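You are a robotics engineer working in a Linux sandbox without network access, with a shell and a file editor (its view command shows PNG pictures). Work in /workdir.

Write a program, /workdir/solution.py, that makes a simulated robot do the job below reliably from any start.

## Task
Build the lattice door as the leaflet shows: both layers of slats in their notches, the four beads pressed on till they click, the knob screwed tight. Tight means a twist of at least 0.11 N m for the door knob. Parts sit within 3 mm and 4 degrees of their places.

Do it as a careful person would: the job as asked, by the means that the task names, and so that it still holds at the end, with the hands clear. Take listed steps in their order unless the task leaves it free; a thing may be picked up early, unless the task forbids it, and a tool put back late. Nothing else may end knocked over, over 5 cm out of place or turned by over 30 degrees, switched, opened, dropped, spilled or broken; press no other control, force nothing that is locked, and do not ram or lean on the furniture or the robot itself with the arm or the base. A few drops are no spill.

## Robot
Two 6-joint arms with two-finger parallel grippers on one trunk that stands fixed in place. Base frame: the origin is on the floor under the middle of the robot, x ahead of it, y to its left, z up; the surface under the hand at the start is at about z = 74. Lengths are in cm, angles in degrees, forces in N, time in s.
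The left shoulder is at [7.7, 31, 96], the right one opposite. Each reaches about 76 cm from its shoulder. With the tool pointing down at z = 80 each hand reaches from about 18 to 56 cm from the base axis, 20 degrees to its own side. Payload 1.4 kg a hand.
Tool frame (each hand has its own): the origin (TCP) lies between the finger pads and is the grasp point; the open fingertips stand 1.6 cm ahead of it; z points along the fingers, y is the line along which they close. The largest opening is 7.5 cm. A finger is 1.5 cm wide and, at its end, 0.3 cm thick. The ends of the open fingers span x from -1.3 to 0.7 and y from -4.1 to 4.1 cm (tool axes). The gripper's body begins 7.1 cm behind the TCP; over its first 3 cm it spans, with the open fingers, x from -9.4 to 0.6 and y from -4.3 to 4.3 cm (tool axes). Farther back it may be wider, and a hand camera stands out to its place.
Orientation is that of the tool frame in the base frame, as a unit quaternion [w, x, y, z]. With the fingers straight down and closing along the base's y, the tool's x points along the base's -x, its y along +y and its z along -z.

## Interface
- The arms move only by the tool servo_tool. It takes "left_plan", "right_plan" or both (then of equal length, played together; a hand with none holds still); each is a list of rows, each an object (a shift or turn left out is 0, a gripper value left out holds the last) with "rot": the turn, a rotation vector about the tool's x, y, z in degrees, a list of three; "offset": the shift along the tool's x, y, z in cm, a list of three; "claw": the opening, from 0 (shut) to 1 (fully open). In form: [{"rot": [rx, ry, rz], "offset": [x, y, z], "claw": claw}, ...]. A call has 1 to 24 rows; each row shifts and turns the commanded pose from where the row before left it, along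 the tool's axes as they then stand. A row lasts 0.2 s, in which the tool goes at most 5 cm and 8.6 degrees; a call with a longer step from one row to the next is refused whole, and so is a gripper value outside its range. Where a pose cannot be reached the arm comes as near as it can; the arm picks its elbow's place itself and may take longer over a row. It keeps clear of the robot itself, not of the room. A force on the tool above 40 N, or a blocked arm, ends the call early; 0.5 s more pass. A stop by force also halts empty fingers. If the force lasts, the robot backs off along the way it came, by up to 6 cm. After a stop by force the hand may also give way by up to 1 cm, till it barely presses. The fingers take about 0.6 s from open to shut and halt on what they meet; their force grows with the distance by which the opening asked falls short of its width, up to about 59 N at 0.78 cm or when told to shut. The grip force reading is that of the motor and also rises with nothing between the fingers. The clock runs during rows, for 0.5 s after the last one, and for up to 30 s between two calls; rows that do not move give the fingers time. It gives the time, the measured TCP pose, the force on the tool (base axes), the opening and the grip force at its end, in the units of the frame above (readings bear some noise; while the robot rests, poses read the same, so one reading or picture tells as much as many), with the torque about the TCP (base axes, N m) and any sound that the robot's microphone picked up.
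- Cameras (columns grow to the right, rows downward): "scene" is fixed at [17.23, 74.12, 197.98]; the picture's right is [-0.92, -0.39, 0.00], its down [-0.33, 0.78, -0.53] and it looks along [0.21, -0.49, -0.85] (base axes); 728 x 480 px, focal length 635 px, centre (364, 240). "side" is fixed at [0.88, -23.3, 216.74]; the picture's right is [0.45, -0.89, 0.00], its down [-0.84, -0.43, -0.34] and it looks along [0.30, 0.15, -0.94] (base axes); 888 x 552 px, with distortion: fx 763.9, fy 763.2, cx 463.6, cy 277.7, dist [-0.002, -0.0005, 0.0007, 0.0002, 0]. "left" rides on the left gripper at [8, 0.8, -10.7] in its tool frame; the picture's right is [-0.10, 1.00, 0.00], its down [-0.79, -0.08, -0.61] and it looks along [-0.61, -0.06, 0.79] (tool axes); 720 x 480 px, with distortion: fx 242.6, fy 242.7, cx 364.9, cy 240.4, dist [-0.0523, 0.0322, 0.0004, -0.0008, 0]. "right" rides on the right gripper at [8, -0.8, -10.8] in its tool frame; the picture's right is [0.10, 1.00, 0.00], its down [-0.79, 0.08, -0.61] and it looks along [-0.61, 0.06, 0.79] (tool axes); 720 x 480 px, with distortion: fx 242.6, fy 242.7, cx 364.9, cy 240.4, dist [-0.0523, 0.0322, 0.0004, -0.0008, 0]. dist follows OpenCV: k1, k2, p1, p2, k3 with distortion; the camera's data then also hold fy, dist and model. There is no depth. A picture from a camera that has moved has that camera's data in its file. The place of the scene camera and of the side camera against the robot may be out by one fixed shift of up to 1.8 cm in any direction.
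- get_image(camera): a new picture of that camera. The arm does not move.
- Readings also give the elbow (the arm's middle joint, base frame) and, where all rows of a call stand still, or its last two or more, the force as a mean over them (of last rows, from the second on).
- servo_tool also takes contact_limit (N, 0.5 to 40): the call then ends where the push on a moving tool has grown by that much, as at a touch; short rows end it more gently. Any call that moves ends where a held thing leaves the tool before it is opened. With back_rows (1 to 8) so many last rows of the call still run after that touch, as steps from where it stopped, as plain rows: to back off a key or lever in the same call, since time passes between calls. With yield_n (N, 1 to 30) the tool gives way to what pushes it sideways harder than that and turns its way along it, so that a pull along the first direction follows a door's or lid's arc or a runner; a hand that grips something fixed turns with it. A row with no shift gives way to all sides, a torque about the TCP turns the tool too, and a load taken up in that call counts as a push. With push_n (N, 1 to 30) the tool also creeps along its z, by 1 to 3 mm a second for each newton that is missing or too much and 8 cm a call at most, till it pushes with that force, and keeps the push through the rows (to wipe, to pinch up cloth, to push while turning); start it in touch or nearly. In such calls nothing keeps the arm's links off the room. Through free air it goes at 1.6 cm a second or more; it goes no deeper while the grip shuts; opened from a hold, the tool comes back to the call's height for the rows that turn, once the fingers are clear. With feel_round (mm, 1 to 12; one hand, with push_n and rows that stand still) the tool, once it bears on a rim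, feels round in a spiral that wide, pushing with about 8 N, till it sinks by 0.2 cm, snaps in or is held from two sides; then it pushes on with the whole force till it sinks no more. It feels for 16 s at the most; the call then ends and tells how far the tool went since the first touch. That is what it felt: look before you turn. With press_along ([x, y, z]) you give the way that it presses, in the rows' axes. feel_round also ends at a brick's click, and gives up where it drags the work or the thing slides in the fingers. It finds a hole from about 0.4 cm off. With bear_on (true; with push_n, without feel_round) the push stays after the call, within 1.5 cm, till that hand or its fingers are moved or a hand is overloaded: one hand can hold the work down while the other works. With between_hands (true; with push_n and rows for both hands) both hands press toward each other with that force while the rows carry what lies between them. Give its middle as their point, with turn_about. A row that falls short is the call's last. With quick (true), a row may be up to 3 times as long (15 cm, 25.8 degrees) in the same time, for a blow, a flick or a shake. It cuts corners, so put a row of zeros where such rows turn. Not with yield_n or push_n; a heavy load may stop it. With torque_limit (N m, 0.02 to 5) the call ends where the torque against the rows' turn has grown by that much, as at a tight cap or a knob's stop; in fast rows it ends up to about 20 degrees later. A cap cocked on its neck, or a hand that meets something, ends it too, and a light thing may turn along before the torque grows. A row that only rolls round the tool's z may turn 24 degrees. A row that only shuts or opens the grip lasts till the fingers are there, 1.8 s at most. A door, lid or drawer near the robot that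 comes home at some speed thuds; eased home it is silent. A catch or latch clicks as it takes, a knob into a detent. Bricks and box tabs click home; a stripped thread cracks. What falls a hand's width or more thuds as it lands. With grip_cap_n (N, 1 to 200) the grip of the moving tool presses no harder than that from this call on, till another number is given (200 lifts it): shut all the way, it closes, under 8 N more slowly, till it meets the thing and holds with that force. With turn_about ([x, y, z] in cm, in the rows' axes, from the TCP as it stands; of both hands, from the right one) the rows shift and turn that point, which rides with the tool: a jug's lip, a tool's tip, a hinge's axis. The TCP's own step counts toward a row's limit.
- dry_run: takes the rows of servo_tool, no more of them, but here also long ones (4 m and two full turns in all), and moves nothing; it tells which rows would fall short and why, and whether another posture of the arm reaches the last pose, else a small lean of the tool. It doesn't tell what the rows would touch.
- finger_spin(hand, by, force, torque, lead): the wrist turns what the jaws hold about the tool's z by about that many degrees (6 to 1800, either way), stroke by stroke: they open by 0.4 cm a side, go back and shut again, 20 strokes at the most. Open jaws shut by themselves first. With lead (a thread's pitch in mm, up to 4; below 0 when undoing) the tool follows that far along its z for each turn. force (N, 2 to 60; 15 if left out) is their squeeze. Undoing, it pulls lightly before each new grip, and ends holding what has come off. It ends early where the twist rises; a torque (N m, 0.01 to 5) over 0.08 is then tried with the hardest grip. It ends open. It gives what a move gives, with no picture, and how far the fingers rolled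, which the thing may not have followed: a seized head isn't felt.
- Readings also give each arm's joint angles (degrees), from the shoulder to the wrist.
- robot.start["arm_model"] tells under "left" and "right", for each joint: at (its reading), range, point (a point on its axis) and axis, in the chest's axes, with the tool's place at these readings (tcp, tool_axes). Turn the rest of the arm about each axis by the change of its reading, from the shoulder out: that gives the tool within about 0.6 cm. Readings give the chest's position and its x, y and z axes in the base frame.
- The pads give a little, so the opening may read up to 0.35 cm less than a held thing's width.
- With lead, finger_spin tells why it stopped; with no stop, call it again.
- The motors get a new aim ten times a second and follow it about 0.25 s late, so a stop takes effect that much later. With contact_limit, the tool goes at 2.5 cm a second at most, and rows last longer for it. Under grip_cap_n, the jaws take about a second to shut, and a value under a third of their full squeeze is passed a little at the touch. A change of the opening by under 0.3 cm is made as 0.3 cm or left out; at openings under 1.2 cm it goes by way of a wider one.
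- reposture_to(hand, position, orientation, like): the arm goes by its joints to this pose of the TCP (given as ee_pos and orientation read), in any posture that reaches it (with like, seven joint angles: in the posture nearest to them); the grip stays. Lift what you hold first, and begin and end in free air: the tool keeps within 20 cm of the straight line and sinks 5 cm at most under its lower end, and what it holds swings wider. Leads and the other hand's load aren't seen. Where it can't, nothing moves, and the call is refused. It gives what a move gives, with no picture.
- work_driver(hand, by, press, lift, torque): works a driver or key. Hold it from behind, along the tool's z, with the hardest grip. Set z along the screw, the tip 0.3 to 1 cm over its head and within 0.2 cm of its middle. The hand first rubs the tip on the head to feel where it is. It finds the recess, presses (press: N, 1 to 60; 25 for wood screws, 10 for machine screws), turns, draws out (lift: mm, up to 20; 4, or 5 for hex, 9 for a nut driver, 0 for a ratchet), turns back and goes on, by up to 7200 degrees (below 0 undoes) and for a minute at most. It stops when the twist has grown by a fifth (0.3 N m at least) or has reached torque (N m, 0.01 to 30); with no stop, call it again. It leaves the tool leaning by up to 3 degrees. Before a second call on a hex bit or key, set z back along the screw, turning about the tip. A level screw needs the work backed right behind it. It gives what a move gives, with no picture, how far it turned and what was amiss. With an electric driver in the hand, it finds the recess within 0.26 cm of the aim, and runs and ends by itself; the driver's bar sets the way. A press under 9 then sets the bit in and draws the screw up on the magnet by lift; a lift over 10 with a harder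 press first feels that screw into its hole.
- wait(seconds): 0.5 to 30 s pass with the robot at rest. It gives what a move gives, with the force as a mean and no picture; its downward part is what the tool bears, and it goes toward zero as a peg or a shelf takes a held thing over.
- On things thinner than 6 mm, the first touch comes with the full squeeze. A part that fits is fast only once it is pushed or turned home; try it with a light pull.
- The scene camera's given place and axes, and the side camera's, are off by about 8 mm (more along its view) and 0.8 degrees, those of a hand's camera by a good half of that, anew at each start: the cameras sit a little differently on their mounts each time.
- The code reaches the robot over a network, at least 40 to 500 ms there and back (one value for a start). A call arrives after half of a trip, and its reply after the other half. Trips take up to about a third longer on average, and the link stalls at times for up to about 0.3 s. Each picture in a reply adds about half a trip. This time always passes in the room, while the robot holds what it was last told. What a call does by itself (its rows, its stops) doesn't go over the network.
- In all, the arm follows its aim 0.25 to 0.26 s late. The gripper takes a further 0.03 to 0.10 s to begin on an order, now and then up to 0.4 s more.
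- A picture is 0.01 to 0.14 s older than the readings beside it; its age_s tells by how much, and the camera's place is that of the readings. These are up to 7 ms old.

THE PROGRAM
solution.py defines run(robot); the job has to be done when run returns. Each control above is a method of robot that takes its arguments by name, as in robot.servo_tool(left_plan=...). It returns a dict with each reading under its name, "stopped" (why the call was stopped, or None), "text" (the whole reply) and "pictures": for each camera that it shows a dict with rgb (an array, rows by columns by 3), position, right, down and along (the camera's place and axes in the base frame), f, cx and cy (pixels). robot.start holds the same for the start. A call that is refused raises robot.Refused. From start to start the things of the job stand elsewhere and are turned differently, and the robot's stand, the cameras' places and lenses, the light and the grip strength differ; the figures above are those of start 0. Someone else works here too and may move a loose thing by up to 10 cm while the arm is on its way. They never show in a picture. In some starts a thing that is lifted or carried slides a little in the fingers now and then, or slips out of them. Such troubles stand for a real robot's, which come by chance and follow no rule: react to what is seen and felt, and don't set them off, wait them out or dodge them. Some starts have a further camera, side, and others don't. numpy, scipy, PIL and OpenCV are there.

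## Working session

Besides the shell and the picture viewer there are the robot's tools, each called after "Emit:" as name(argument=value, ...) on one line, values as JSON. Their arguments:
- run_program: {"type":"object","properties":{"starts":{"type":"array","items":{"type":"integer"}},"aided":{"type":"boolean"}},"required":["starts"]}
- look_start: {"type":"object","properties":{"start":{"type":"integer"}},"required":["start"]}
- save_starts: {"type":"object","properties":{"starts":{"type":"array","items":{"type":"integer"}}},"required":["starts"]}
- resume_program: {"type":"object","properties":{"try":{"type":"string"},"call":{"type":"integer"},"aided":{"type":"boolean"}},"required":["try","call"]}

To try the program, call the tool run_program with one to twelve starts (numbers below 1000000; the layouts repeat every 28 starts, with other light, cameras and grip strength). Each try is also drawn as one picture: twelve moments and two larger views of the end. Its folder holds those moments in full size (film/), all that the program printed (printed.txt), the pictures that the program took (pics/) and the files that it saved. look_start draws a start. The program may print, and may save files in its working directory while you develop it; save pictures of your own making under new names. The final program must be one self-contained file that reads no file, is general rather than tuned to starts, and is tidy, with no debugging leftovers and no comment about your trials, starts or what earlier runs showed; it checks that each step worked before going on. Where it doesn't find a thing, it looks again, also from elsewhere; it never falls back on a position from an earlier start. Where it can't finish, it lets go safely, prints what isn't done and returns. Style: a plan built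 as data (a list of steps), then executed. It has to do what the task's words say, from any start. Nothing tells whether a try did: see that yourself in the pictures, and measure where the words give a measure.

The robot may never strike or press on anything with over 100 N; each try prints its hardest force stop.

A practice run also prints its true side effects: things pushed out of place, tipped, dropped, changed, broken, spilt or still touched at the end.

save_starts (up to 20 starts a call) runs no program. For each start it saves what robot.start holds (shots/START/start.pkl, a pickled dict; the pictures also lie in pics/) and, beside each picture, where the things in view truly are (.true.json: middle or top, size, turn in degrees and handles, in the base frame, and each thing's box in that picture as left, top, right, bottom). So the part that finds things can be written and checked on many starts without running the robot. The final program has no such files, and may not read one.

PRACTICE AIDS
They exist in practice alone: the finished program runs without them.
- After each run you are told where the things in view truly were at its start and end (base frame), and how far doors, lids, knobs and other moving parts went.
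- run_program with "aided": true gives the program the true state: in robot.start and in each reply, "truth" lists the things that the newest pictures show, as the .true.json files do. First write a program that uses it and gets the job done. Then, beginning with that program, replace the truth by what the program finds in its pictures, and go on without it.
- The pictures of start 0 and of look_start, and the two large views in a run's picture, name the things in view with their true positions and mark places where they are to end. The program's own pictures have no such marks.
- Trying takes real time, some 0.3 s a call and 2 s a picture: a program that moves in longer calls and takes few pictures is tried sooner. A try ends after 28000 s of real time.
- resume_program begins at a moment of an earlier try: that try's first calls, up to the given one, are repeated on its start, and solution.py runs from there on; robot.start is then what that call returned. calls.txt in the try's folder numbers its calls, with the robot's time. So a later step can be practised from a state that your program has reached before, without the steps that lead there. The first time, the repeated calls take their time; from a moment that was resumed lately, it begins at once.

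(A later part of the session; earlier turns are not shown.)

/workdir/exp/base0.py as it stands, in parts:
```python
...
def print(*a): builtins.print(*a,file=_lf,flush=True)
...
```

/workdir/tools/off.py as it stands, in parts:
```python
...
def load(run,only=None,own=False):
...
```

```bash
cd /workdir; cat src/p5_reach.py src/p6_job.py src/dev.py exp/e8.py
```

```text
# ---------------------------------------------------------------- reach

CARRY = 7.0
PARK = {side: hand_pose(28, 45 * side, 95, 20 * side) for side in (1, -1)}
# Points of the hand in tool axes: those that can meet the room, with their radii ...
HAND = np.array([(-9.4, 4.3, -5.4), (-9.4, -4.3, -5.4), (0.6, 4.6, -5.4), (0.6, -4.6, -5.4), (8, 0, -10.7)])
HAND_RADII = np.array([0.3, 0.3, 0.3, 0.3, 3.0])
# ... and those that the robot keeps off its own plate, whose upper front corner follows.
GUARDED = np.array([(-9.2, 4.3, -2.7), (-9.2, -4.3, -2.7), (0.6, 4.6, -2.7), (0.6, -4.6, -2.7), (8, 0, -10.7), (0, 0, TIP)])
PLATE = np.array([15.4, 43.5, 83.5])


def raised(poses, height):
    return pose((0, 0, height)) @ poses


def spine(kind):
    """Points along the underside of a part."""
    return vec(np.linspace(-0.5, 0.5, 9) * kind.size[0], 0, 0)


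def to_plate(points):
    return norm(np.maximum(abs(points) - PLATE, 0), axis=-1).min(-1)


def lifting(solid):
    """The shifts that lift a part off the table, first out from under the robot's plate."""
    near = solid[abs(solid[:, 1]) < PLATE[1] + 8, 0].min(initial=100)
    outward = max(PLATE[0] + 4 - near, 0)
    return pose([(0, 0, 1.6), (outward, 0, 1.8), (outward, 0, CARRY)])


class Reach:
    """Tells how much room a hand has at its poses, and finds ways between them."""

    def __init__(self, door, table):
        self.door, self.table = door, table

    def room(self, arm, tools, load=None):
        """The least margin in cm to the arm's limits, the robot and the things around; load is in tool axes."""
        q, slack = arm.joints_for(tools)
        hand = apply(tools, HAND)
        margins = [slack - 0.8, (np.minimum(q - JOINT_LOW, JOINT_HIGH - q).min(-1) - 4) / 3,
                   to_plate(apply(forward(arm.side, q), GUARDED)) - 3.2,
                   norm((hand[..., -1, :] - shoulder(arm.side))[..., :2], axis=-1) - 9.5]
        if self.table:
            over_door = abs(apply(inv(self.door.pose), hand)[..., :2]).max(-1) < FRAME_SIZE / 2 + HAND_RADII + 1
            margins.append(3 * (hand[..., 2] - HAND_RADII - TABLE - np.where(over_door, PIN_TOP + 0.2, 1.3)).min(-1))
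            margins.append((self.table.to_tall[cells(hand)] - HAND_RADII - 1.5).min(-1))
        if load is not None:
            load = apply(tools, load)
            margins += [to_plate(load) - 2.8, self.table.to_tall[cells(load)].min(-1) - 2]
        return np.min(margins, axis=0)

    def way(self, arm, start, end, load=None):
        """Poses that swing the hand round its shoulder from start to end, bulging where that needs room."""
        def polar(tool):
            x, y, z = tool[:3, 3] - shoulder(arm.side)
            azimuth, yaw = np.degrees(np.arctan2(y, x)), np.degrees(np.arctan2(-tool[0, 1], tool[1, 1]))
            tilt = twist(inv(flat(0, 0, 0, yaw)) @ tool @ inv(DOWN))[3:]
            return np.array([np.hypot(x, y), azimuth, z, wrap(yaw - azimuth), *tilt])

        first, last = polar(start), polar(end)
        count = int(max(norm(end[:3, 3] - start[:3, 3]) / 3.2, norm(last[3:] - first[3:]) / 6)) + 2
        share = np.arange(1, count + 1) / count
        outward, upward = grid(np.arange(-14, 15, 2), [0, 3, 6, 10])
        bulge = np.minimum(1.3 * np.sin(np.pi * share), 1)
        radius, azimuth, z, yaw, *tilt = (first + share[:, None] * (last - first)).T
        ways = (pose(shoulder(arm.side)) @ flat(0, 0, 0, azimuth)
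                @ flat(radius + outward[:, None] * bulge, 0, z + upward[:, None] * bulge, yaw) @ pose(turn=vec(*tilt)) @ DOWN)
        lack = np.maximum(0.5 - self.room(arm, ways, load)[:, :-1], 0)
        best = np.argmin(20 * lack.max(1) + 5 * lack.mean(1) + 0.1 * (abs(outward) + upward))
        trace("way", count, outward[best], upward[best], "lack", lack[best].max())
        return ways[best]


def strain(room):
    """The cost of working with so little room."""
    return np.where(room >= 0, 2 / (np.maximum(room, 0) + 0.6), np.inf)


# ---------------------------------------------------------------- choosing grasps

HALF_TURNS = flat(0, 0, 0, [0, 180])
GRIP_PLAY = 1.1
# A way to take a part: it lies at origin, turned so that its +x end is on the camera's side of the hand.
Grasp = namedtuple("Grasp", "cost arm part origin tool turn")


def bar_grasps(kind):
    """Tool poses in a bar's axes, where along it the fingertips are, and their costs."""
    inset, lean = grid(np.arange(1.5, kind.size[0] - 1.4, 0.8), np.arange(-15, 46, 5))
    along = kind.size[0] / 2 - inset
    tools = hand_pose(along + 1.2 * np.sin(np.radians(lean)), 0, 1.72, 180, lean)
    return tools, along, abs(lean - 8) / 15 + abs(inset - 7) / 3


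def tilted(place, back=0.0, aside=0.0, up=0.0, rise=0.0):
    """A bar in its seat's axes: the near end drawn back, aside and up, the far end higher still by rise."""
    length = place.kind.size[0]
    return pose((length / 2 - back, aside, up), (0, np.degrees(rise / length), 0)) @ pose((-length / 2, 0, 0))


def entry(place):
    """The most tilted pose on a bar's way into its seat."""
    return tilted(place, back=1, rise=1.8 if place.kind in SLATS else 0.6)


class Chooser:
    """Weighs the ways to take parts from the table and to bring them to their places."""

    def __init__(self, arms, reach):
        self.arms, self.reach, self.door, self.table = arms, reach, reach.door, reach.table

    def others(self, part):
        """The distance to everything else that lies on the table."""
        solids = [self.door.solid] + [other.solid for other in self.table.parts if other is not part]
        return distance_to(np.any([footprint(solid) for solid in solids], axis=0))

    def taking(self, arm, kind, origins, tools, others):
        """The costs of these grasps on a part that lies at these origins."""
        poses = origins[..., None, :, :] @ tools
        room = np.minimum(self.reach.room(arm, poses), self.reach.room(arm, raised(poses, CARRY)))
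        fingers = vec(*grid([-1.2, 0.5], np.array([-1, 1]) * (kind.size[1] + GRIP_PLAY + 0.5) / 2, 0.8))
        gap = others[cells(apply(poses, fingers))].min(-1)
        return strain(room) + np.where(gap > 0.2, 5 * np.maximum(1 - gap, 0), np.inf)

    def placing(self, arm, place):
        """The costs of a bar's grasps at a place, for both ways round."""
        tools, along, costs = bar_grasps(place.kind)
        seats = (self.door.pose @ place.pose @ HALF_TURNS)[:, None]
        stages = [seats @ tools, raised(seats @ tools, CARRY - place.pose[2, 3]), seats @ entry(place) @ tools]
        room = np.min([self.reach.room(arm, poses) for poses in stages], axis=0)
        fits = (abs(along) <= place.leeway) & (place.kind.size[0] / 2 - along < 9)
        return np.where(fits, costs + 2 * strain(room), np.inf)

    def best(self, part, place, others):
        """The cheapest grasp that brings a part straight to a place, or that just takes it."""
        tools, _, costs = bar_grasps(part.kind)
        origins, options = part.pose @ HALF_TURNS, []
        for arm in self.arms:
            onward = self.placing(arm, place) if place else costs[None]
            total = self.taking(arm, part.kind, origins, tools, others)[:, None] + onward
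            end, turn, index = np.unravel_index(total.argmin(), total.shape)
            options.append(Grasp(total.min(), arm, part, origins[end], tools[index], HALF_TURNS[turn]))
        return min(options, key=lambda grasp: grasp.cost)

    def part_for(self, places):
        """The part for the first of these places of one kind, leaving fit parts for the others."""
        parts = [part for part in self.table.parts if part.kind == places[0].kind]
        if not parts:
            return None
        costs = np.zeros((len(places), len(parts)))
        for column, part in enumerate(parts):
            others = self.others(part)
            detour = 40 + min(self.best(part, None, others).cost, 40)
            costs[:, column] = [min(self.best(part, place, others).cost, detour) for place in places]
        costs[0] *= 1.1
        trace("costs", costs[0])
        return parts[linear_sum_assignment(costs[:len(parts)])[1][0]]
# ---------------------------------------------------------------- the job

# Where the left hand looks from in a survey: x, y, z, yaw, lean. The right hand mirrors it.
SURVEY = [(28, 45, 95, 20, 0), (42, 50, 102, 20, 30), (42, 24, 102, -8, 30),
          (28, 22, 95, -15, 0), (28, 4, 95, -25, 0), (38, 4, 101, -20, 22)]
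# Close looks at the door for the calibration: distance short of its middle, z, yaw, lean, bank.
CLOSE_LOOKS = [(4, 86, 0, 20, 0), (10, 86, 60, 0, 0), (8, 88, 0, 10, 20), (10, 86, -60, 0, 0), (8, 88, 0, 10, -20), (10, 84, 0, 0, 0)]

# What a hand holds: the part's kind and its pose in tool axes.
Load = namedtuple("Load", "kind pose")


class Job:
    def __init__(self, robot):
        self.robot = robot
        self.arms = [Arm(robot, name) for name in ("left", "right")]
        self.door, self.table = Door(), None

    @property
    def reach(self):
        return Reach(self.door, self.table)

    @property
    def chooser(self):
        return Chooser(self.arms, self.reach)

    # ------------------------------------------------------------ moving and looking

    def move(self, arm, goals, **options):
        reason = arm.follow(goals, **options)
        if reason:
            raise Trouble(reason)

    def swing(self, arm, goal, **options):
        load = arm.held and apply(arm.held.pose, spine(arm.held.kind))
        self.move(arm, self.reach.way(arm, arm.goal, goal, load), speed=4.5, **options)

    def travel(self, arm, goal, **options):
        """Takes a hand through free air to the goal, with the other one out of its way."""
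        for other in self.arms:
            if other is not arm and norm(twist(inv(other.goal) @ PARK[other.side])[:3]) > 4:
                self.swing(other, PARK[other.side])
        self.swing(arm, goal, **options)

    def look_from(self, arm, goal, **options):
        self.travel(arm, goal, **options)
        return View(arm)

    def look_round(self, arm):
        return [self.look_from(arm, hand_pose(x, y * arm.side, z, yaw * arm.side, lean), opening=MAX_OPENING)
                for x, y, z, yaw, lean in SURVEY]

    def facing(self, arm, target, short, z, yaw, lean, bank):
        """A pose on the line from the shoulder to the target, short of it and within easy reach."""
        x, y, _ = target - shoulder(arm.side)
        azimuth, radius = np.degrees(np.arctan2(y, x)), min(np.hypot(x, y) - short, 52 if lean > 15 else 46)
        return flat(*shoulder(arm.side)[:2], 0, azimuth) @ hand_pose(radius, 0, z, yaw, lean, bank)

    def get_bearings(self):
        """Finds the door, calibrates both arms on it and surveys the table."""
        sightings, fingers, wide, close = [], [], [], []
        self.door.pose = None
        for arm in self.arms:
            arm.errors = USUAL_ERRORS

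        def sight(view, fit):
            if is_door(fit):
                sightings.append((view.arm, view.q, inv(view.camera) @ fit.pose))
                self.door.pose, misfits = calibrate(self.arms, sightings, fingers, self.door.pose)
                trace("sight", fit.score, len(fit.points), "misfit", misfits.mean(), misfits.max())
                if misfits.max() > 0.6 or abs(view.arm.errors[0]) > 3:
                    raise Trouble("the door frame has moved")

        for arm in self.arms:
            views = self.look_round(arm)
            fingers += [(arm, tip) for tip in (locate_fingers(view, arm) for view in views) if tip is not None]
            view, fit = self.search_door(views)
            sight(view, fit)
            for look in CLOSE_LOOKS:
                close.append(self.look_from(arm, self.facing(arm, self.door.pose[:3, 3], *look)))
                sight(close[-1], self.door.fit(close[-1], self.door.pose))
            for other in views[2:]:
                if other is not view:
                    sight(other, self.door.fit(other, self.door.pose))
            wide += views
        self.door.pose = max(self.door.pose @ HALF_TURNS, key=lambda way: sum(self.door.stud_sign(view, way) for view in close))
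        self.table = Table(wide, self.door)
        trace("door", self.door.pose[:2, 3], yaw_of(self.door.pose), [arm.errors for arm in self.arms])

    def search_door(self, views):
        """Finds the door in a survey. Returns the picture that shows it best, and the fit."""
        view, fit = max(((view, self.door.search(view)) for view in views[-3:]), key=lambda pair: pair[1].matched.sum())
        fits = [self.door.fit(view, fit.pose @ flat(0, 0, 0, turn)) for turn in (0, 90, 180, 270)]
        if self.door.pose is None:
            fit = max(fits, key=lambda fit: fit.score)
        else:
            fit = min(fits, key=lambda fit: abs(yaw_of(inv(self.door.pose) @ fit.pose)))
        if not is_door(fit):
            raise Trouble("the door frame is not to be seen")
        self.door.pose = level(fit.pose)
        return view, fit

    def survey(self):
        """Looks over the whole table again."""
        views = [self.look_round(arm) for arm in self.arms]
        self.search_door(views[0][-2:] + views[1][-1:])
        self.table = Table(sum(views, []), self.door)

    def see_door(self, view):
        """The door's pose as this arm meets it here."""
        held = view.arm.held
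        covered = [apply(view.tool @ held.pose, corners(held.kind.size))] if held else []
        fit = self.door.fit(view, self.door.pose, covered)
        trace("door fit", fit.score, len(fit.points), twist(inv(self.door.pose) @ fit.pose))
        if not is_door(fit):
            raise Trouble("the door frame is not where it was")
        self.door.pose = level(fit.pose)
        return fit.pose

    # ------------------------------------------------------------ taking a bar

    def take(self, grasp):
        arm, kind = grasp.arm, grasp.part.kind
        opening = kind.size[1] + GRIP_PLAY
        view = self.look_from(arm, raised(grasp.origin @ grasp.tool, CARRY), opening=opening)
        edges, hidden, spread = partial(bar_edges, kind.size), view.gripper_mask(), (1, 1, 0.01, 0.02, 0.02, 3)
        fit = view.fit(edges, grasp.origin, spread, (16, 10, 6, 4), hidden, by_colour=True)
        fit = view.fit(edges, fit.pose, spread, (3, 2), hidden)
        trace("bar fit", fit.score, end_score(fit, kind), len(fit.points), twist(inv(grasp.origin) @ fit.pose))
        if fit.score < 0.6:
            raise Trouble(f"the {kind.name} is not where it was")
        origin = level(fit.pose)
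        goal = origin @ grasp.tool
        self.move(arm, [raised(goal, 1.5)], speed=2.5, rest=0)
        self.move(arm, [goal], speed=0.8)
        held = inv(arm.tool) @ origin
        arm.grip(0)
        if abs(arm.width + 0.15 - kind.size[1]) > 0.3:
            raise Trouble(f"the fingers missed the {kind.name}")
        self.table.parts.remove(grasp.part)
        # The pads square the bar up between them.
        lean = np.degrees(np.arctan2(-held[2, 0], held[0, 0]))
        arm.held = Load(kind, pose(held[:3, 3] * [1, 0, 1], (0, lean, 0)) @ pose(turn=(180, 0, 0)))
        self.move(arm, lifting(apply(origin, corners(kind.size))) @ goal, speed=2.5)
        self.see_load(View(arm))

    def see_load(self, view):
        """Measures how the bar lies in the fingers, where it may have slid."""
        arm = view.arm
        kind, held = arm.held
        fit_bar = partial(view.fit, partial(bar_edges, kind.size), hidden=view.body_mask(0), pivot=inv(held)[:3, 3])
        guess, loose = view.tool @ held, (0.6, 0.03, 0.4, 0.1, 6, 0.4)
        steady = fit_bar(guess, (0.4, 0.03, 0.02, 0.1, 0.2, 0.4), (5, 3, 2))
        slid = [fit_bar(start, loose, (8, 5, 3, 2)) for start in (guess, fit_bar(guess, loose, (24, 14, 8), by_colour=True).pose)]
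        fit = max([steady._replace(score=steady.score + 0.12)] + slid, key=lambda fit: fit.score + 0.2 * end_score(fit, kind))
        trace("load fit", *[np.r_[f.score, end_score(f, kind), twist(inv(guess) @ f.pose)[[0, 2, 4]]] for f in [steady] + slid], "SLID" * (fit.pose is not steady.pose))
        arm.held = Load(kind, inv(view.tool) @ fit.pose)

    # ------------------------------------------------------------ slats

    def lay_slat(self, arm, place, turn):
        """Slides the slat's near end into its notch, then lets the far end drop into the other."""
        depth, middle = FRAME_TOP - place.pose[2, 3], place.kind == LONG_SLAT
        back, outward = (3.3, 0) if middle else (0.95, turn[1, 1])

        def goal(door, **how):
            return door @ place.pose @ turn @ tilted(place, **how) @ inv(arm.held.pose)

        ready = dict(back=back, aside=-0.3 * outward, rise=1.6)
        self.travel(arm, goal(self.door.pose, up=CARRY - place.pose[2, 3], **ready))
        self.move(arm, [goal(self.door.pose, up=depth + 1.0, **ready)], speed=2)
        view = View(arm)
        self.see_load(view)
        door = self.see_door(view)
        self.move(arm, [goal(door, up=depth + 0.4, **ready), goal(door, up=depth - 0.85, **ready)], speed=0.5)
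        trace("near end", twist(inv(door @ place.pose @ turn @ pose((place.kind.size[0] / 2, 0, 0))) @ arm.tool @ arm.held.pose @ pose((place.kind.size[0] / 2, 0, 0))))
        self.move(arm, [goal(door, back=back, aside=0.3 * outward, up=depth - 0.85, rise=1.6),
                        goal(door, back=-0.5, aside=0.3 * outward, up=depth - 0.85, rise=1.6)], speed=0.5)
        trace("near end", twist(inv(door @ place.pose @ turn @ pose((place.kind.size[0] / 2, 0, 0))) @ arm.tool @ arm.held.pose @ pose((place.kind.size[0] / 2, 0, 0))))
        rest = goal(door, back=-0.4, up=-0.1, rise=depth - 0.3)
        self.move(arm, [rest], speed=0.4)
        trace("near end", twist(inv(door @ place.pose @ turn @ pose((place.kind.size[0] / 2, 0, 0))) @ arm.tool @ arm.held.pose @ pose((place.kind.size[0] / 2, 0, 0))))
        arm.held = None
        arm.grip(place.kind.size[1] + 0.35)
        self.move(arm, [rest @ pose((0, side, 0)) for side in (0.45, -0.45, 0)], speed=0.25)
        arm.grip(place.kind.size[1] + GRIP_PLAY)
        self.move(arm, [raised(rest, CARRY)], speed=2)
        View(arm)

    def press_bead(self, arm, place, turn):
        def goal(door, **how):
            return door @ place.pose @ turn @ tilted(place, **how) @ inv(arm.held.pose)

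        def report(name):
            seat = inv(door @ place.pose @ turn) @ arm.tool @ arm.held.pose
            trace(name, apply(seat, [(PIN_OFFSET, 0, 0), (-PIN_OFFSET, 0, 0)]).ravel(), "F", arm.reply[arm.name + "_ft_force"])

        self.travel(arm, goal(self.door.pose, up=CARRY - FRAME_TOP))
        arm.settle(goal(self.door.pose, up=1.3))
        for _ in range(2):
            view = View(arm)
            self.see_load(view)
            door = self.see_door(view)
            report("hover")
            arm.settle(goal(door, up=1.2))
        report("hover")
        for up in (0.7, 0.3, 0, -0.5, -1, -1.5, -2, -2.5, -3, -3.5, -4):
            self.move(arm, [goal(door, up=up)], speed=0.3, rest=2)
            report("down %.1f" % up)
            if up in (0, -4):
                View(arm)
                truth(self, arm, place)
        rest = goal(door, up=0)
        self.move(arm, [rest], speed=1)
        arm.held = None
        arm.grip(place.kind.size[1] + GRIP_PLAY)
        self.move(arm, [raised(rest, CARRY - 2)], speed=2)
        View(arm)

    def fill(self, place):
        later = [other for other in PLACES if other.kind == place.kind and not any(other is done for done in self.door.filled)]
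        chooser = self.chooser
        part = chooser.part_for(later)
        grasp = chooser.best(part, place, chooser.others(part))
        trace("=====", place.name, place.pose[:2, 3], "grasp", grasp.cost, grasp.arm.name, grasp.origin[:2, 3], twist(grasp.tool @ pose(turn=(180, 0, 0))))
        if not np.isfinite(grasp.cost):
            raise Trouble("no grasp")
        self.take(grasp)
        (self.lay_slat if place.kind in SLATS else self.press_bead)(grasp.arm, place, grasp.turn)
        truth(self, grasp.arm, place)
        self.door.filled.append(place)
        self.door.rebuild()


def level(m):
    """The pose flat on the table that is nearest to this one."""
    return flat(m[0, 3], m[1, 3], TABLE, yaw_of(m))


def end_score(fit, kind):
    """The share of a bar's +x end that its fit found."""
    end = fit.points[:, 0] > kind.size[0] / 2 - 0.01
    return fit.matched[end].sum() / 10


PLACES = LOWER_SLATS + UPPER_SLATS + LONG_BEADS + SHORT_BEADS
import pickle, builtins, time as _time, traceback
np.set_printoptions(precision=2,suppress=True,linewidth=220)
_lf=[None]
def trace(*a):
    if _lf[0] is None:_lf[0]=open('log.txt','w')
    builtins.print(*[('%.2f'%x if isinstance(x,float) else x) for x in a],file=_lf[0],flush=True)
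def remark(reply):
    keys=('time_s','left_','right_','chest','truth')
    t=[l for l in reply['text'].split('\n') if l.strip() and not l.startswith(keys) and 'joints allow' not in l]
    return ' | '.join(t)[:400]
_n=[0];TRUTH=[None]
def keep(view):
    _n[0]+=1;view.number=_n[0]
    d={k:v for k,v in view.__dict__.items() if k not in('arm','rgb')}
    d.update(name=view.arm.name,errors=view.arm.errors.copy(),truth=view.arm.reply.get('truth'),held=view.arm.held and (tuple(view.arm.held[0]),view.arm.held[1]))
    with open('views.pkl','ab') as f: pickle.dump(d,f)
    trace('view',_n[0],view.arm.name)
def truth(job,arm,place):
    arm.follow([]);T=arm.reply.get('truth')
    if not T:return
    f=[t for t in T if t['name']=='door frame']
    if not f:return
    f=f[0];F=flat(*f['centre'][:2],74,f['yaw'])@pose((-.35,0,0))@place.pose
    c=[t for t in T if place.kind.name in t['name']]
    if not c:return
    t=min(c,key=lambda t:norm(t['centre']-F[:3,3]))
    trace('TRUTH',place.name,apply(inv(F),t['centre'])-[0,0,place.kind.size[2]/2],'yaw',float(wrap(t['yaw']-yaw_of(F),90)),'tilt',t['tilt'],'z',t['foot_top_z'],'frame',f['centre'],f['yaw'])
def checkpoint(job,name):
    d=dict(errors=[a.errors for a in job.arms],aims=[a.aim for a in job.arms],door=job.door.pose,filled=len(job.door.filled),
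           table={k:v for k,v in job.table.__dict__.items() if k!='parts'},parts=[(tuple(p.kind),p.pose) for p in job.table.parts])
    pickle.dump(d,open(f'cp_{name}.pkl','wb'));trace('CHECKPOINT',name,'t',max(a.reply['time_s'] for a in job.arms))
def restore(job,path):
    d=pickle.load(open(path,'rb'))
    for a,e,m in zip(job.arms,d['errors'],d['aims']):a.errors=e;a.aim=m
    job.door.pose=d['door'];job.door.filled=PLACES[:d['filled']];job.door.rebuild()
    job.table=Table.__new__(Table);job.table.__dict__.update(d['table']);job.table.parts=[Part(Kind(*k),p) for k,p in d['parts']]


def run(robot):
    job = Job(robot)
    try:
        job.get_bearings()
        for i,place in enumerate(PLACES[10:12]):
            checkpoint(job,i)
            job.fill(place)
        checkpoint(job,11)
    except Exception:
        trace(traceback.format_exc());print(traceback.format_exc()[-300:])
```

View /workdir/start0/pics/000_scene.png

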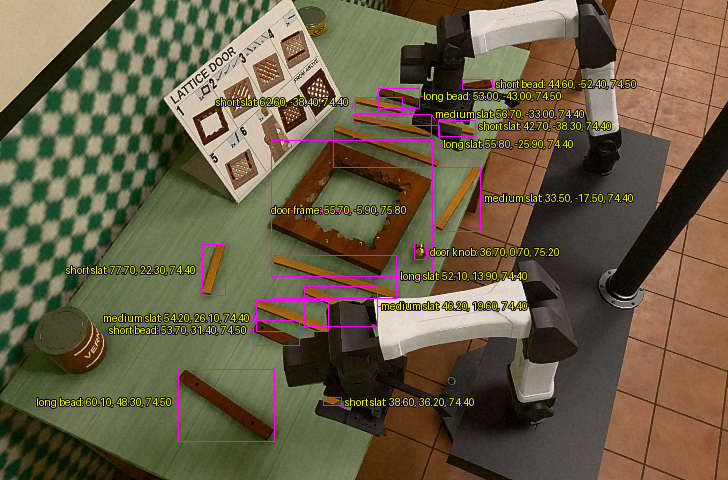

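```bash
cd /workdir; cat tools/lay.py; echo ------; cat tools/lay2.py; echo ------; cat tools/off.py; echo ------; cat tools/t7.py; echo -----; cat tools/t9.py; ls shots | head -40; ls v; ls runs
```

```text
import json,glob,pickle,numpy as np,cv2
for s in range(28):
    T={}
    for f in glob.glob(f'shots/{s}/pics/*.true.json'):
        for t in json.load(open(f))['things']:
            T[(t['name'],tuple(t['centre']))]=t
    d=pickle.load(open(f'shots/{s}/start.pkl','rb'))
    print(s,list(d['pictures']),len(T),'scene',d['pictures']['scene']['position'],d['pictures']['scene']['f'],d['pictures']['scene']['rgb'].shape,'L',d['left_ee_pos'],'R',d['right_ee_pos'],d['chest position'])
    for k,t in sorted(T.items()):
        if t['name'] in('door frame','door knob'): print('    ',t['name'],t['centre'],t['size'],t['yaw'],t['tilt'],t['foot_top_z'])
------
import json,glob,pickle,numpy as np,cv2
tiles=[]
for s in range(28):
    T={}
    for f in glob.glob(f'shots/{s}/pics/*.true.json'):
        for t in json.load(open(f))['things']:
            T[(t['name'],tuple(t['centre']))]=t
    S=2.6
    im=np.full((int(95*S),int(150*S),3),255,np.uint8)
    P=lambda x,y:(int((75-y)*S),int((92-x)*S))
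    for sy in (30,-30):
        cv2.circle(im,P(6,sy),3,(0,0,0),-1)
        cv2.circle(im,P(6,sy),int(55*S),(200,200,200),1)
    for t in T.values():
        a=np.radians(t['yaw']);u=np.array([np.cos(a),np.sin(a)]);v=np.array([-u[1],u[0]])
        c=np.array(t['centre'][:2]);sx,sy=t['size'][:2]
        pts=np.array([P(*(c+i*u*sx/2+j*v*sy/2)) for i,j in((1,1),(1,-1),(-1,-1),(-1,1))])
        col=(0,160,255) if 'slat' in t['name'] else (0,0,140) if 'bead' in t['name'] else (255,0,0) if 'knob' in t['name'] else (0,0,0)
        if 'frame' in t['name']:
            cv2.polylines(im,[pts],True,col,1); cv2.arrowedLine(im,P(*c),P(*(c+u*10)),(0,0,255),1)
        else: cv2.fillPoly(im,[pts],col)
    cv2.putText(im,str(s),(5,20),0,0.7,(0,0,0),2)
    cv2.rectangle(im,(0,0),(im.shape[1]-1,im.shape[0]-1),(0,0,0),1)
    tiles.append(im)
cv2.imwrite('v/lay.png',np.vstack([np.hstack(tiles[i*4:i*4+4]) for i in range(7)]))
t=[]
for s in range(28):
    d=pickle.load(open(f'shots/{s}/start.pkl','rb'))
    t.append(cv2.resize(d['pictures']['scene']['rgb'][...,::-1],(485,320),interpolation=cv2.INTER_AREA))
cv2.imwrite('v/sc1.png',np.vstack([np.hstack(t[i*4:i*4+4]) for i in range(4)]))
cv2.imwrite('v/sc2.png',np.vstack([np.hstack(t[i*4:i*4+4]) for i in range(4,7)]))
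d=pickle.load(open(f'shots/0/start.pkl','rb'))
cv2.imwrite('v/leaf.png',cv2.resize(d['pictures']['side']['rgb'][0:250,510:790,::-1],None,fx=5,fy=5,interpolation=cv2.INTER_CUBIC))
------
import glob,pickle,json,sys,time
for f in sorted(glob.glob('/workdir/src/p*.py')): exec(compile(open(f).read(),f,'exec'))
np.set_printoptions(precision=2,suppress=True,linewidth=220)
def trace(*a):print(*[('%.2f'%x if isinstance(x,float) else x) for x in a])
def keep(v):pass
class FakeArm(Arm):
    def __init__(s,name):
        s.name=name;s.side=1 if name=='left' else -1;s.errors=USUAL_ERRORS;s.held=None
class U(pickle.Unpickler):
    def find_class(s,m,n):
        if m in('<run_path>','__main__'):return globals()[n]
        return super().find_class(m,n)
def load(run,only=None,own=False):
    arms={h:FakeArm(h) for h in('left','right')}
    files=sorted([f for f in glob.glob(run+'/pics/*.png') if not f.split('/')[-1].startswith('000')],key=lambda f:int(f.split('/')[-1].split('_')[0]))
    n=sum(1 for l in open(run+'/log.txt') if l.startswith('view '));files=files[-n:]
    out=[];f=open(run+'/views.pkl','rb')
    for p in files:
        try:d=U(f).load()
        except EOFError:break
        if only and d['number'] not in only: continue
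        v=View.__new__(View);v.__dict__.update(d);v.rgb=cv2.imread(p)[...,::-1].copy();v.file=p
        if own: v.arm=FakeArm(d['name']);v.arm.errors=d['errors']
        else: v.arm=arms[d['name']]
        out.append(v)
    return list(arms.values()),out
def things(n): return json.load(open(f'/workdir/shots/{n%28}/pics/000_scene.true.json'))['things']
def true_door(n):
    t=things(n)[0];return flat(*t['centre'][:2],74,t['yaw'])@pose((-.35,0,0))
def show(v,sc=2): return cv2.resize(v.rgb[...,::-1],None,fx=sc,fy=sc,interpolation=cv2.INTER_CUBIC)
def dots(im,v,P,col=(255,255,0),sc=2):
    Pc=apply(inv(v.camera),np.reshape(P,(-1,3)))
    for u in v.project(Pc[(Pc[:,2]>.4*norm(Pc,axis=1))]): cv2.circle(im,tuple(((u+.5)*sc*16-8).astype(int)),12,col,-1,cv2.LINE_AA,4)
    return im
def drawfit(im,v,f,sc=2):
    P=apply(f.pose,f.points);dots(im,v,P[f.matched],(255,255,0),sc);return dots(im,v,P[~f.matched],(255,0,255),sc)
------
exec(open('tools/off.py').read())
run=sys.argv[1];nums=list(map(int,sys.argv[2].split(',')))
arms,V=load(run,nums,own=True);ims=[]
for v in V:
    im=v.rgb[...,::-1].copy()
    if v.held:
        k,h=v.held;P=bar_edges(k[1],inv(v.tool@h)[:3]@v.camera[:,3])[0]
        dots(im,v,apply(v.tool@h,P[::3]),sc=1)
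    cv2.putText(im,str(v.number),(5,20),0,.7,(0,255,255),2);ims.append(im)
while len(ims)%2:ims.append(ims[0]*0)
cv2.imwrite('v/a.png',np.vstack([np.hstack(ims[i:i+2]) for i in range(0,len(ims),2)]))
-----
exec(open('tools/off.py').read())
from scipy.optimize import minimize
arms,V=load('runs/017_start15',own=True)
A=np.radians(np.arange(0,360,15))
def pieces(p):
    rf,hf,rn,z1,z2,z3,rt,rh=p
    ring=lambda z,r:vec(r*np.cos(A),r*np.sin(A),z)
    return [np.vstack([ring(*a) for a in g]) for g in([(0,rf),(hf,rf)],[(hf,rn),(z1,rn)],[(z1,rn),(z2,rh),(z3,rh),(3.3,rt)])]
LY=pose((0,0,1.225),(0,84,0))@pose((0,0,-2.45))
S=4
def prep(v,th):
    c=v.project(apply(inv(v.camera),[21,43.3,75]));o=(c-50).astype(int)
    e=np.clip(v.colours[o[1]:o[1]+100,o[0]:o[0]+100,0]/th-1,-1,1)
    return o,cv2.resize(e,None,fx=S,fy=S),inv(v.camera)
def cover(v,pr,W,P):
    o,e,C=pr;im=np.zeros(e.shape,np.uint8)
    for p in P:cv2.fillConvexPoly(im,cv2.convexHull((((v.project(apply(C@W,p))-o+.5)*S-.5)*16).astype(np.int32)),1,8,4)
    return im
for th in(.15,.22):
    PR=[prep(v,th) for v in V]
    def f(x):
        P=pieces(x[:8]);return -sum((cover(v,pr,flat(x[8+3*i],x[9+3*i],74,x[10+3*i]*20)@LY,P)*pr[1]).sum() for i,(v,pr) in enumerate(zip(V,PR)))
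    x=np.r_[1.025,1.15,.5,1.6,2.05,2.85,.6,1.225,[21.6,43.3,0]*4]
    for k in range(3):
        r=minimize(f,x,method='Nelder-Mead',options=dict(initial_simplex=x+np.vstack([np.zeros(20),np.eye(20)*.15]),maxfev=1200,adaptive=True));x=r.x
    print(th,x,r.fun)
ims=[]
for i,(v,pr) in enumerate(zip(V,PR)):
    o=pr[0];im=cv2.resize(v.rgb[o[1]:o[1]+100,o[0]:o[0]+100,::-1],None,fx=S,fy=S,interpolation=cv2.INTER_CUBIC)
    m=cover(v,pr,flat(x[8+3*i],x[9+3*i],74,x[10+3*i]*20)@LY,pieces(x[:8]));cv2.drawContours(im,cv2.findContours(m,0,1)[0],-1,(255,255,0),1)
    ims.append(np.vstack([im[50:350],np.dstack([(pr[1][50:350]*127+128).astype(np.uint8)]*3)])[:,50:350])
cv2.imwrite('v/a.png',np.hstack(ims))
0
1
10
11
12
13
14
15
16
17
18
19
2
20
21
22
23
24
25
26
27
3
4
5
6
7
8
9
a.png
b.png
body.pkl
cal.pkl
fits.pkl
fits2.pkl
fits3_1.0.pkl
fits3_1.6.pkl
fits3_2.2.pkl
lay.png
leaf.png
sc1.png
sc2.png
sight.pkl
002_start1
004_start10
005_start15
005_start27
006_start15
007_start8
008_start15
009_start15
010_start0
010_start10
010_start12
010_start15
010_start22
010_start25
010_start26
010_start27
010_start3
010_start5
010_start6
010_start7
011_start15
012_start15
013_start15
014_start15
015_start15
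016_start15
017_start15
```

```bash
cd /workdir; python3 -c "
import json
d=json.load(open('shots/0/pics/000_scene.true.json')) if __import__('os').path.exists('shots/0/pics/000_scene.true.json') else None
print(json.dumps(d)[:3000])
"; ls shots/0 shots/0/pics; cat exp/e9.py
```

```text
{"time_s": 0.0, "things": [{"name": "door frame", "centre": [55.7, -5.9, 75.8], "size": [28.7, 28.0, 3.5], "yaw": -94.0, "tilt": 0, "foot_top_z": [74.0, 77.5], "box": [271, 140, 432, 276]}, {"name": "long slat", "centre": [52.1, 13.9, 74.4], "size": [28.6, 1.8, 0.9], "yaw": 4.0, "tilt": 0, "foot_top_z": [74.0, 74.9], "box": [273, 255, 396, 298]}, {"name": "medium slat", "centre": [46.2, 19.6, 74.4], "size": [20.6, 1.8, 0.9], "yaw": -3.0, "tilt": 0, "foot_top_z": [74.0, 74.9], "box": [304, 286, 377, 326]}, {"name": "medium slat", "centre": [54.2, 26.1, 74.4], "size": [20.6, 1.8, 0.9], "yaw": 1.0, "tilt": 0, "foot_top_z": [74.0, 74.9], "box": [256, 300, 328, 331]}, {"name": "short slat", "centre": [38.6, 36.2, 74.4], "size": [12.6, 1.8, 0.9], "yaw": 56.0, "tilt": 0, "foot_top_z": [74.0, 74.9], "box": [323, 397, 341, 405]}, {"name": "short slat", "centre": [77.7, 22.3, 74.4], "size": [12.6, 1.8, 0.9], "yaw": -75.0, "tilt": 0, "foot_top_z": [74.0, 74.9], "box": [202, 244, 225, 295]}, {"name": "long slat", "centre": [55.8, -25.9, 74.4], "size": [28.6, 1.8, 0.9], "yaw": -2.0, "tilt": 0, "foot_top_z": [74.0, 74.9], "box": [333, 125, 439, 167]}, {"name": "medium slat", "centre": [56.7, -33.0, 74.4], "size": [20.6, 1.8, 0.9], "yaw": 6.0, "tilt": 0, "foot_top_z": [74.0, 74.9], "box": [353, 114, 431, 137]}, {"name": "medium slat", "centre": [33.5, -17.5, 74.4], "size": [20.6, 1.8, 0.9], "yaw": 82.0, "tilt": 0, "foot_top_z": [74.0, 74.9], "box": [435, 167, 480, 231]}, {"name": "short slat", "centre":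 [42.7, -38.3, 74.4], "size": [12.6, 1.8, 0.9], "yaw": -175.0, "tilt": 0, "foot_top_z": [74.0, 74.9], "box": [438, 120, 475, 136]}, {"name": "short slat", "centre": [62.6, -38.4, 74.4], "size": [12.6, 1.8, 0.9], "yaw": 5.0, "tilt": 0, "foot_top_z": [74.0, 74.9], "box": [355, 97, 402, 113]}, {"name": "long bead", "centre": [60.1, 48.3, 74.5], "size": [22.4, 2.4, 1.0], "yaw": -10.0, "tilt": 0, "foot_top_z": [74.0, 75.0], "box": [178, 369, 274, 441]}, {"name": "short bead", "centre": [53.7, 31.4, 74.5], "size": [2.4, 17.5, 1.0], "yaw": 87.0, "tilt": 0, "foot_top_z": [74.0, 75.0], "box": [253, 320, 299, 345]}, {"name": "long bead", "centre": [53.0, -43.0, 74.5], "size": [22.4, 2.4, 1.0], "yaw": 0.0, "tilt": 0, "foot_top_z": [74.0, 75.0], "box": [378, 88, 419, 108]}, {"name": "short bead", "centre": [44.6, -52.4, 74.5], "size": [2.4, 17.5, 1.0], "yaw": -54.0, "tilt": 0, "foot_top_z": [74.0, 75.0], "box": [462, 79, 492, 89]}, {"name": "door knob", "centre": [36.7, 0.7, 75.2], "size": [2.5, 2.5, 3.3], "yaw": -68.0, "tilt": 84, "foot_top_z": [73.8, 76.6], "box": [414, 243, 426, 259]}]}
shots/0:
pics
start.pkl

shots/0/pics:
000_left.json
000_left.png
000_left.true.json
000_right.json
000_right.png
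000_right.true.json
000_scene.json
000_scene.png
000_scene.true.json
000_side.json
000_side.png
000_side.true.json


def run(robot):
    job = Job(robot);restore(job,'/workdir/runs/015_start15/cp_0.pkl')
    k=[p for p in job.table.parts if p.kind==KNOB][0];a=job.arms[0]
    job.travel(a,hand_pose(30,40,88,0))
    for yaw,lean,z in((0,0,83),(0,0,79),(60,0,79),(-50,0,80)):
        job.look_from(a,hand_pose(k.pose[0,3]+2,k.pose[1,3],z,yaw,lean),opening=6)
    job.travel(a,hand_pose(32,30,84,0),opening=0)
    job.move(a,[hand_pose(33,46,84,0),hand_pose(33,46,76,0)])
    a.press(15);a.press(25)
    r=robot.servo_tool(left_plan=[{'offset':[0,0,-.5]}]*2);a.read(r);trace(a.tool[:3,3],r['left_ft_force'],remark(r))
    r=robot.servo_tool(left_plan=[{'offset':[0,0,-.5]}]*2);a.read(r);trace(a.tool[:3,3],r['left_ft_force'],remark(r))
    a.press(1);a.press(1)
    for i in range(3):
        r=robot.servo_tool(left_plan=[{'offset':[0,0,-.5]}]*2);a.read(r);trace(a.tool[:3,3],r['left_ft_force'],remark(r))
    r=robot.servo_tool(left_plan=[{'offset':[0,0,-2]}]*4);a.read(r);trace(a.tool[:3,3],r['left_ft_force'],remark(r))
    a.aim=a.reading;a.follow([hand_pose(70,46,84,0)]);trace(a.reply['text'][-500:])
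```

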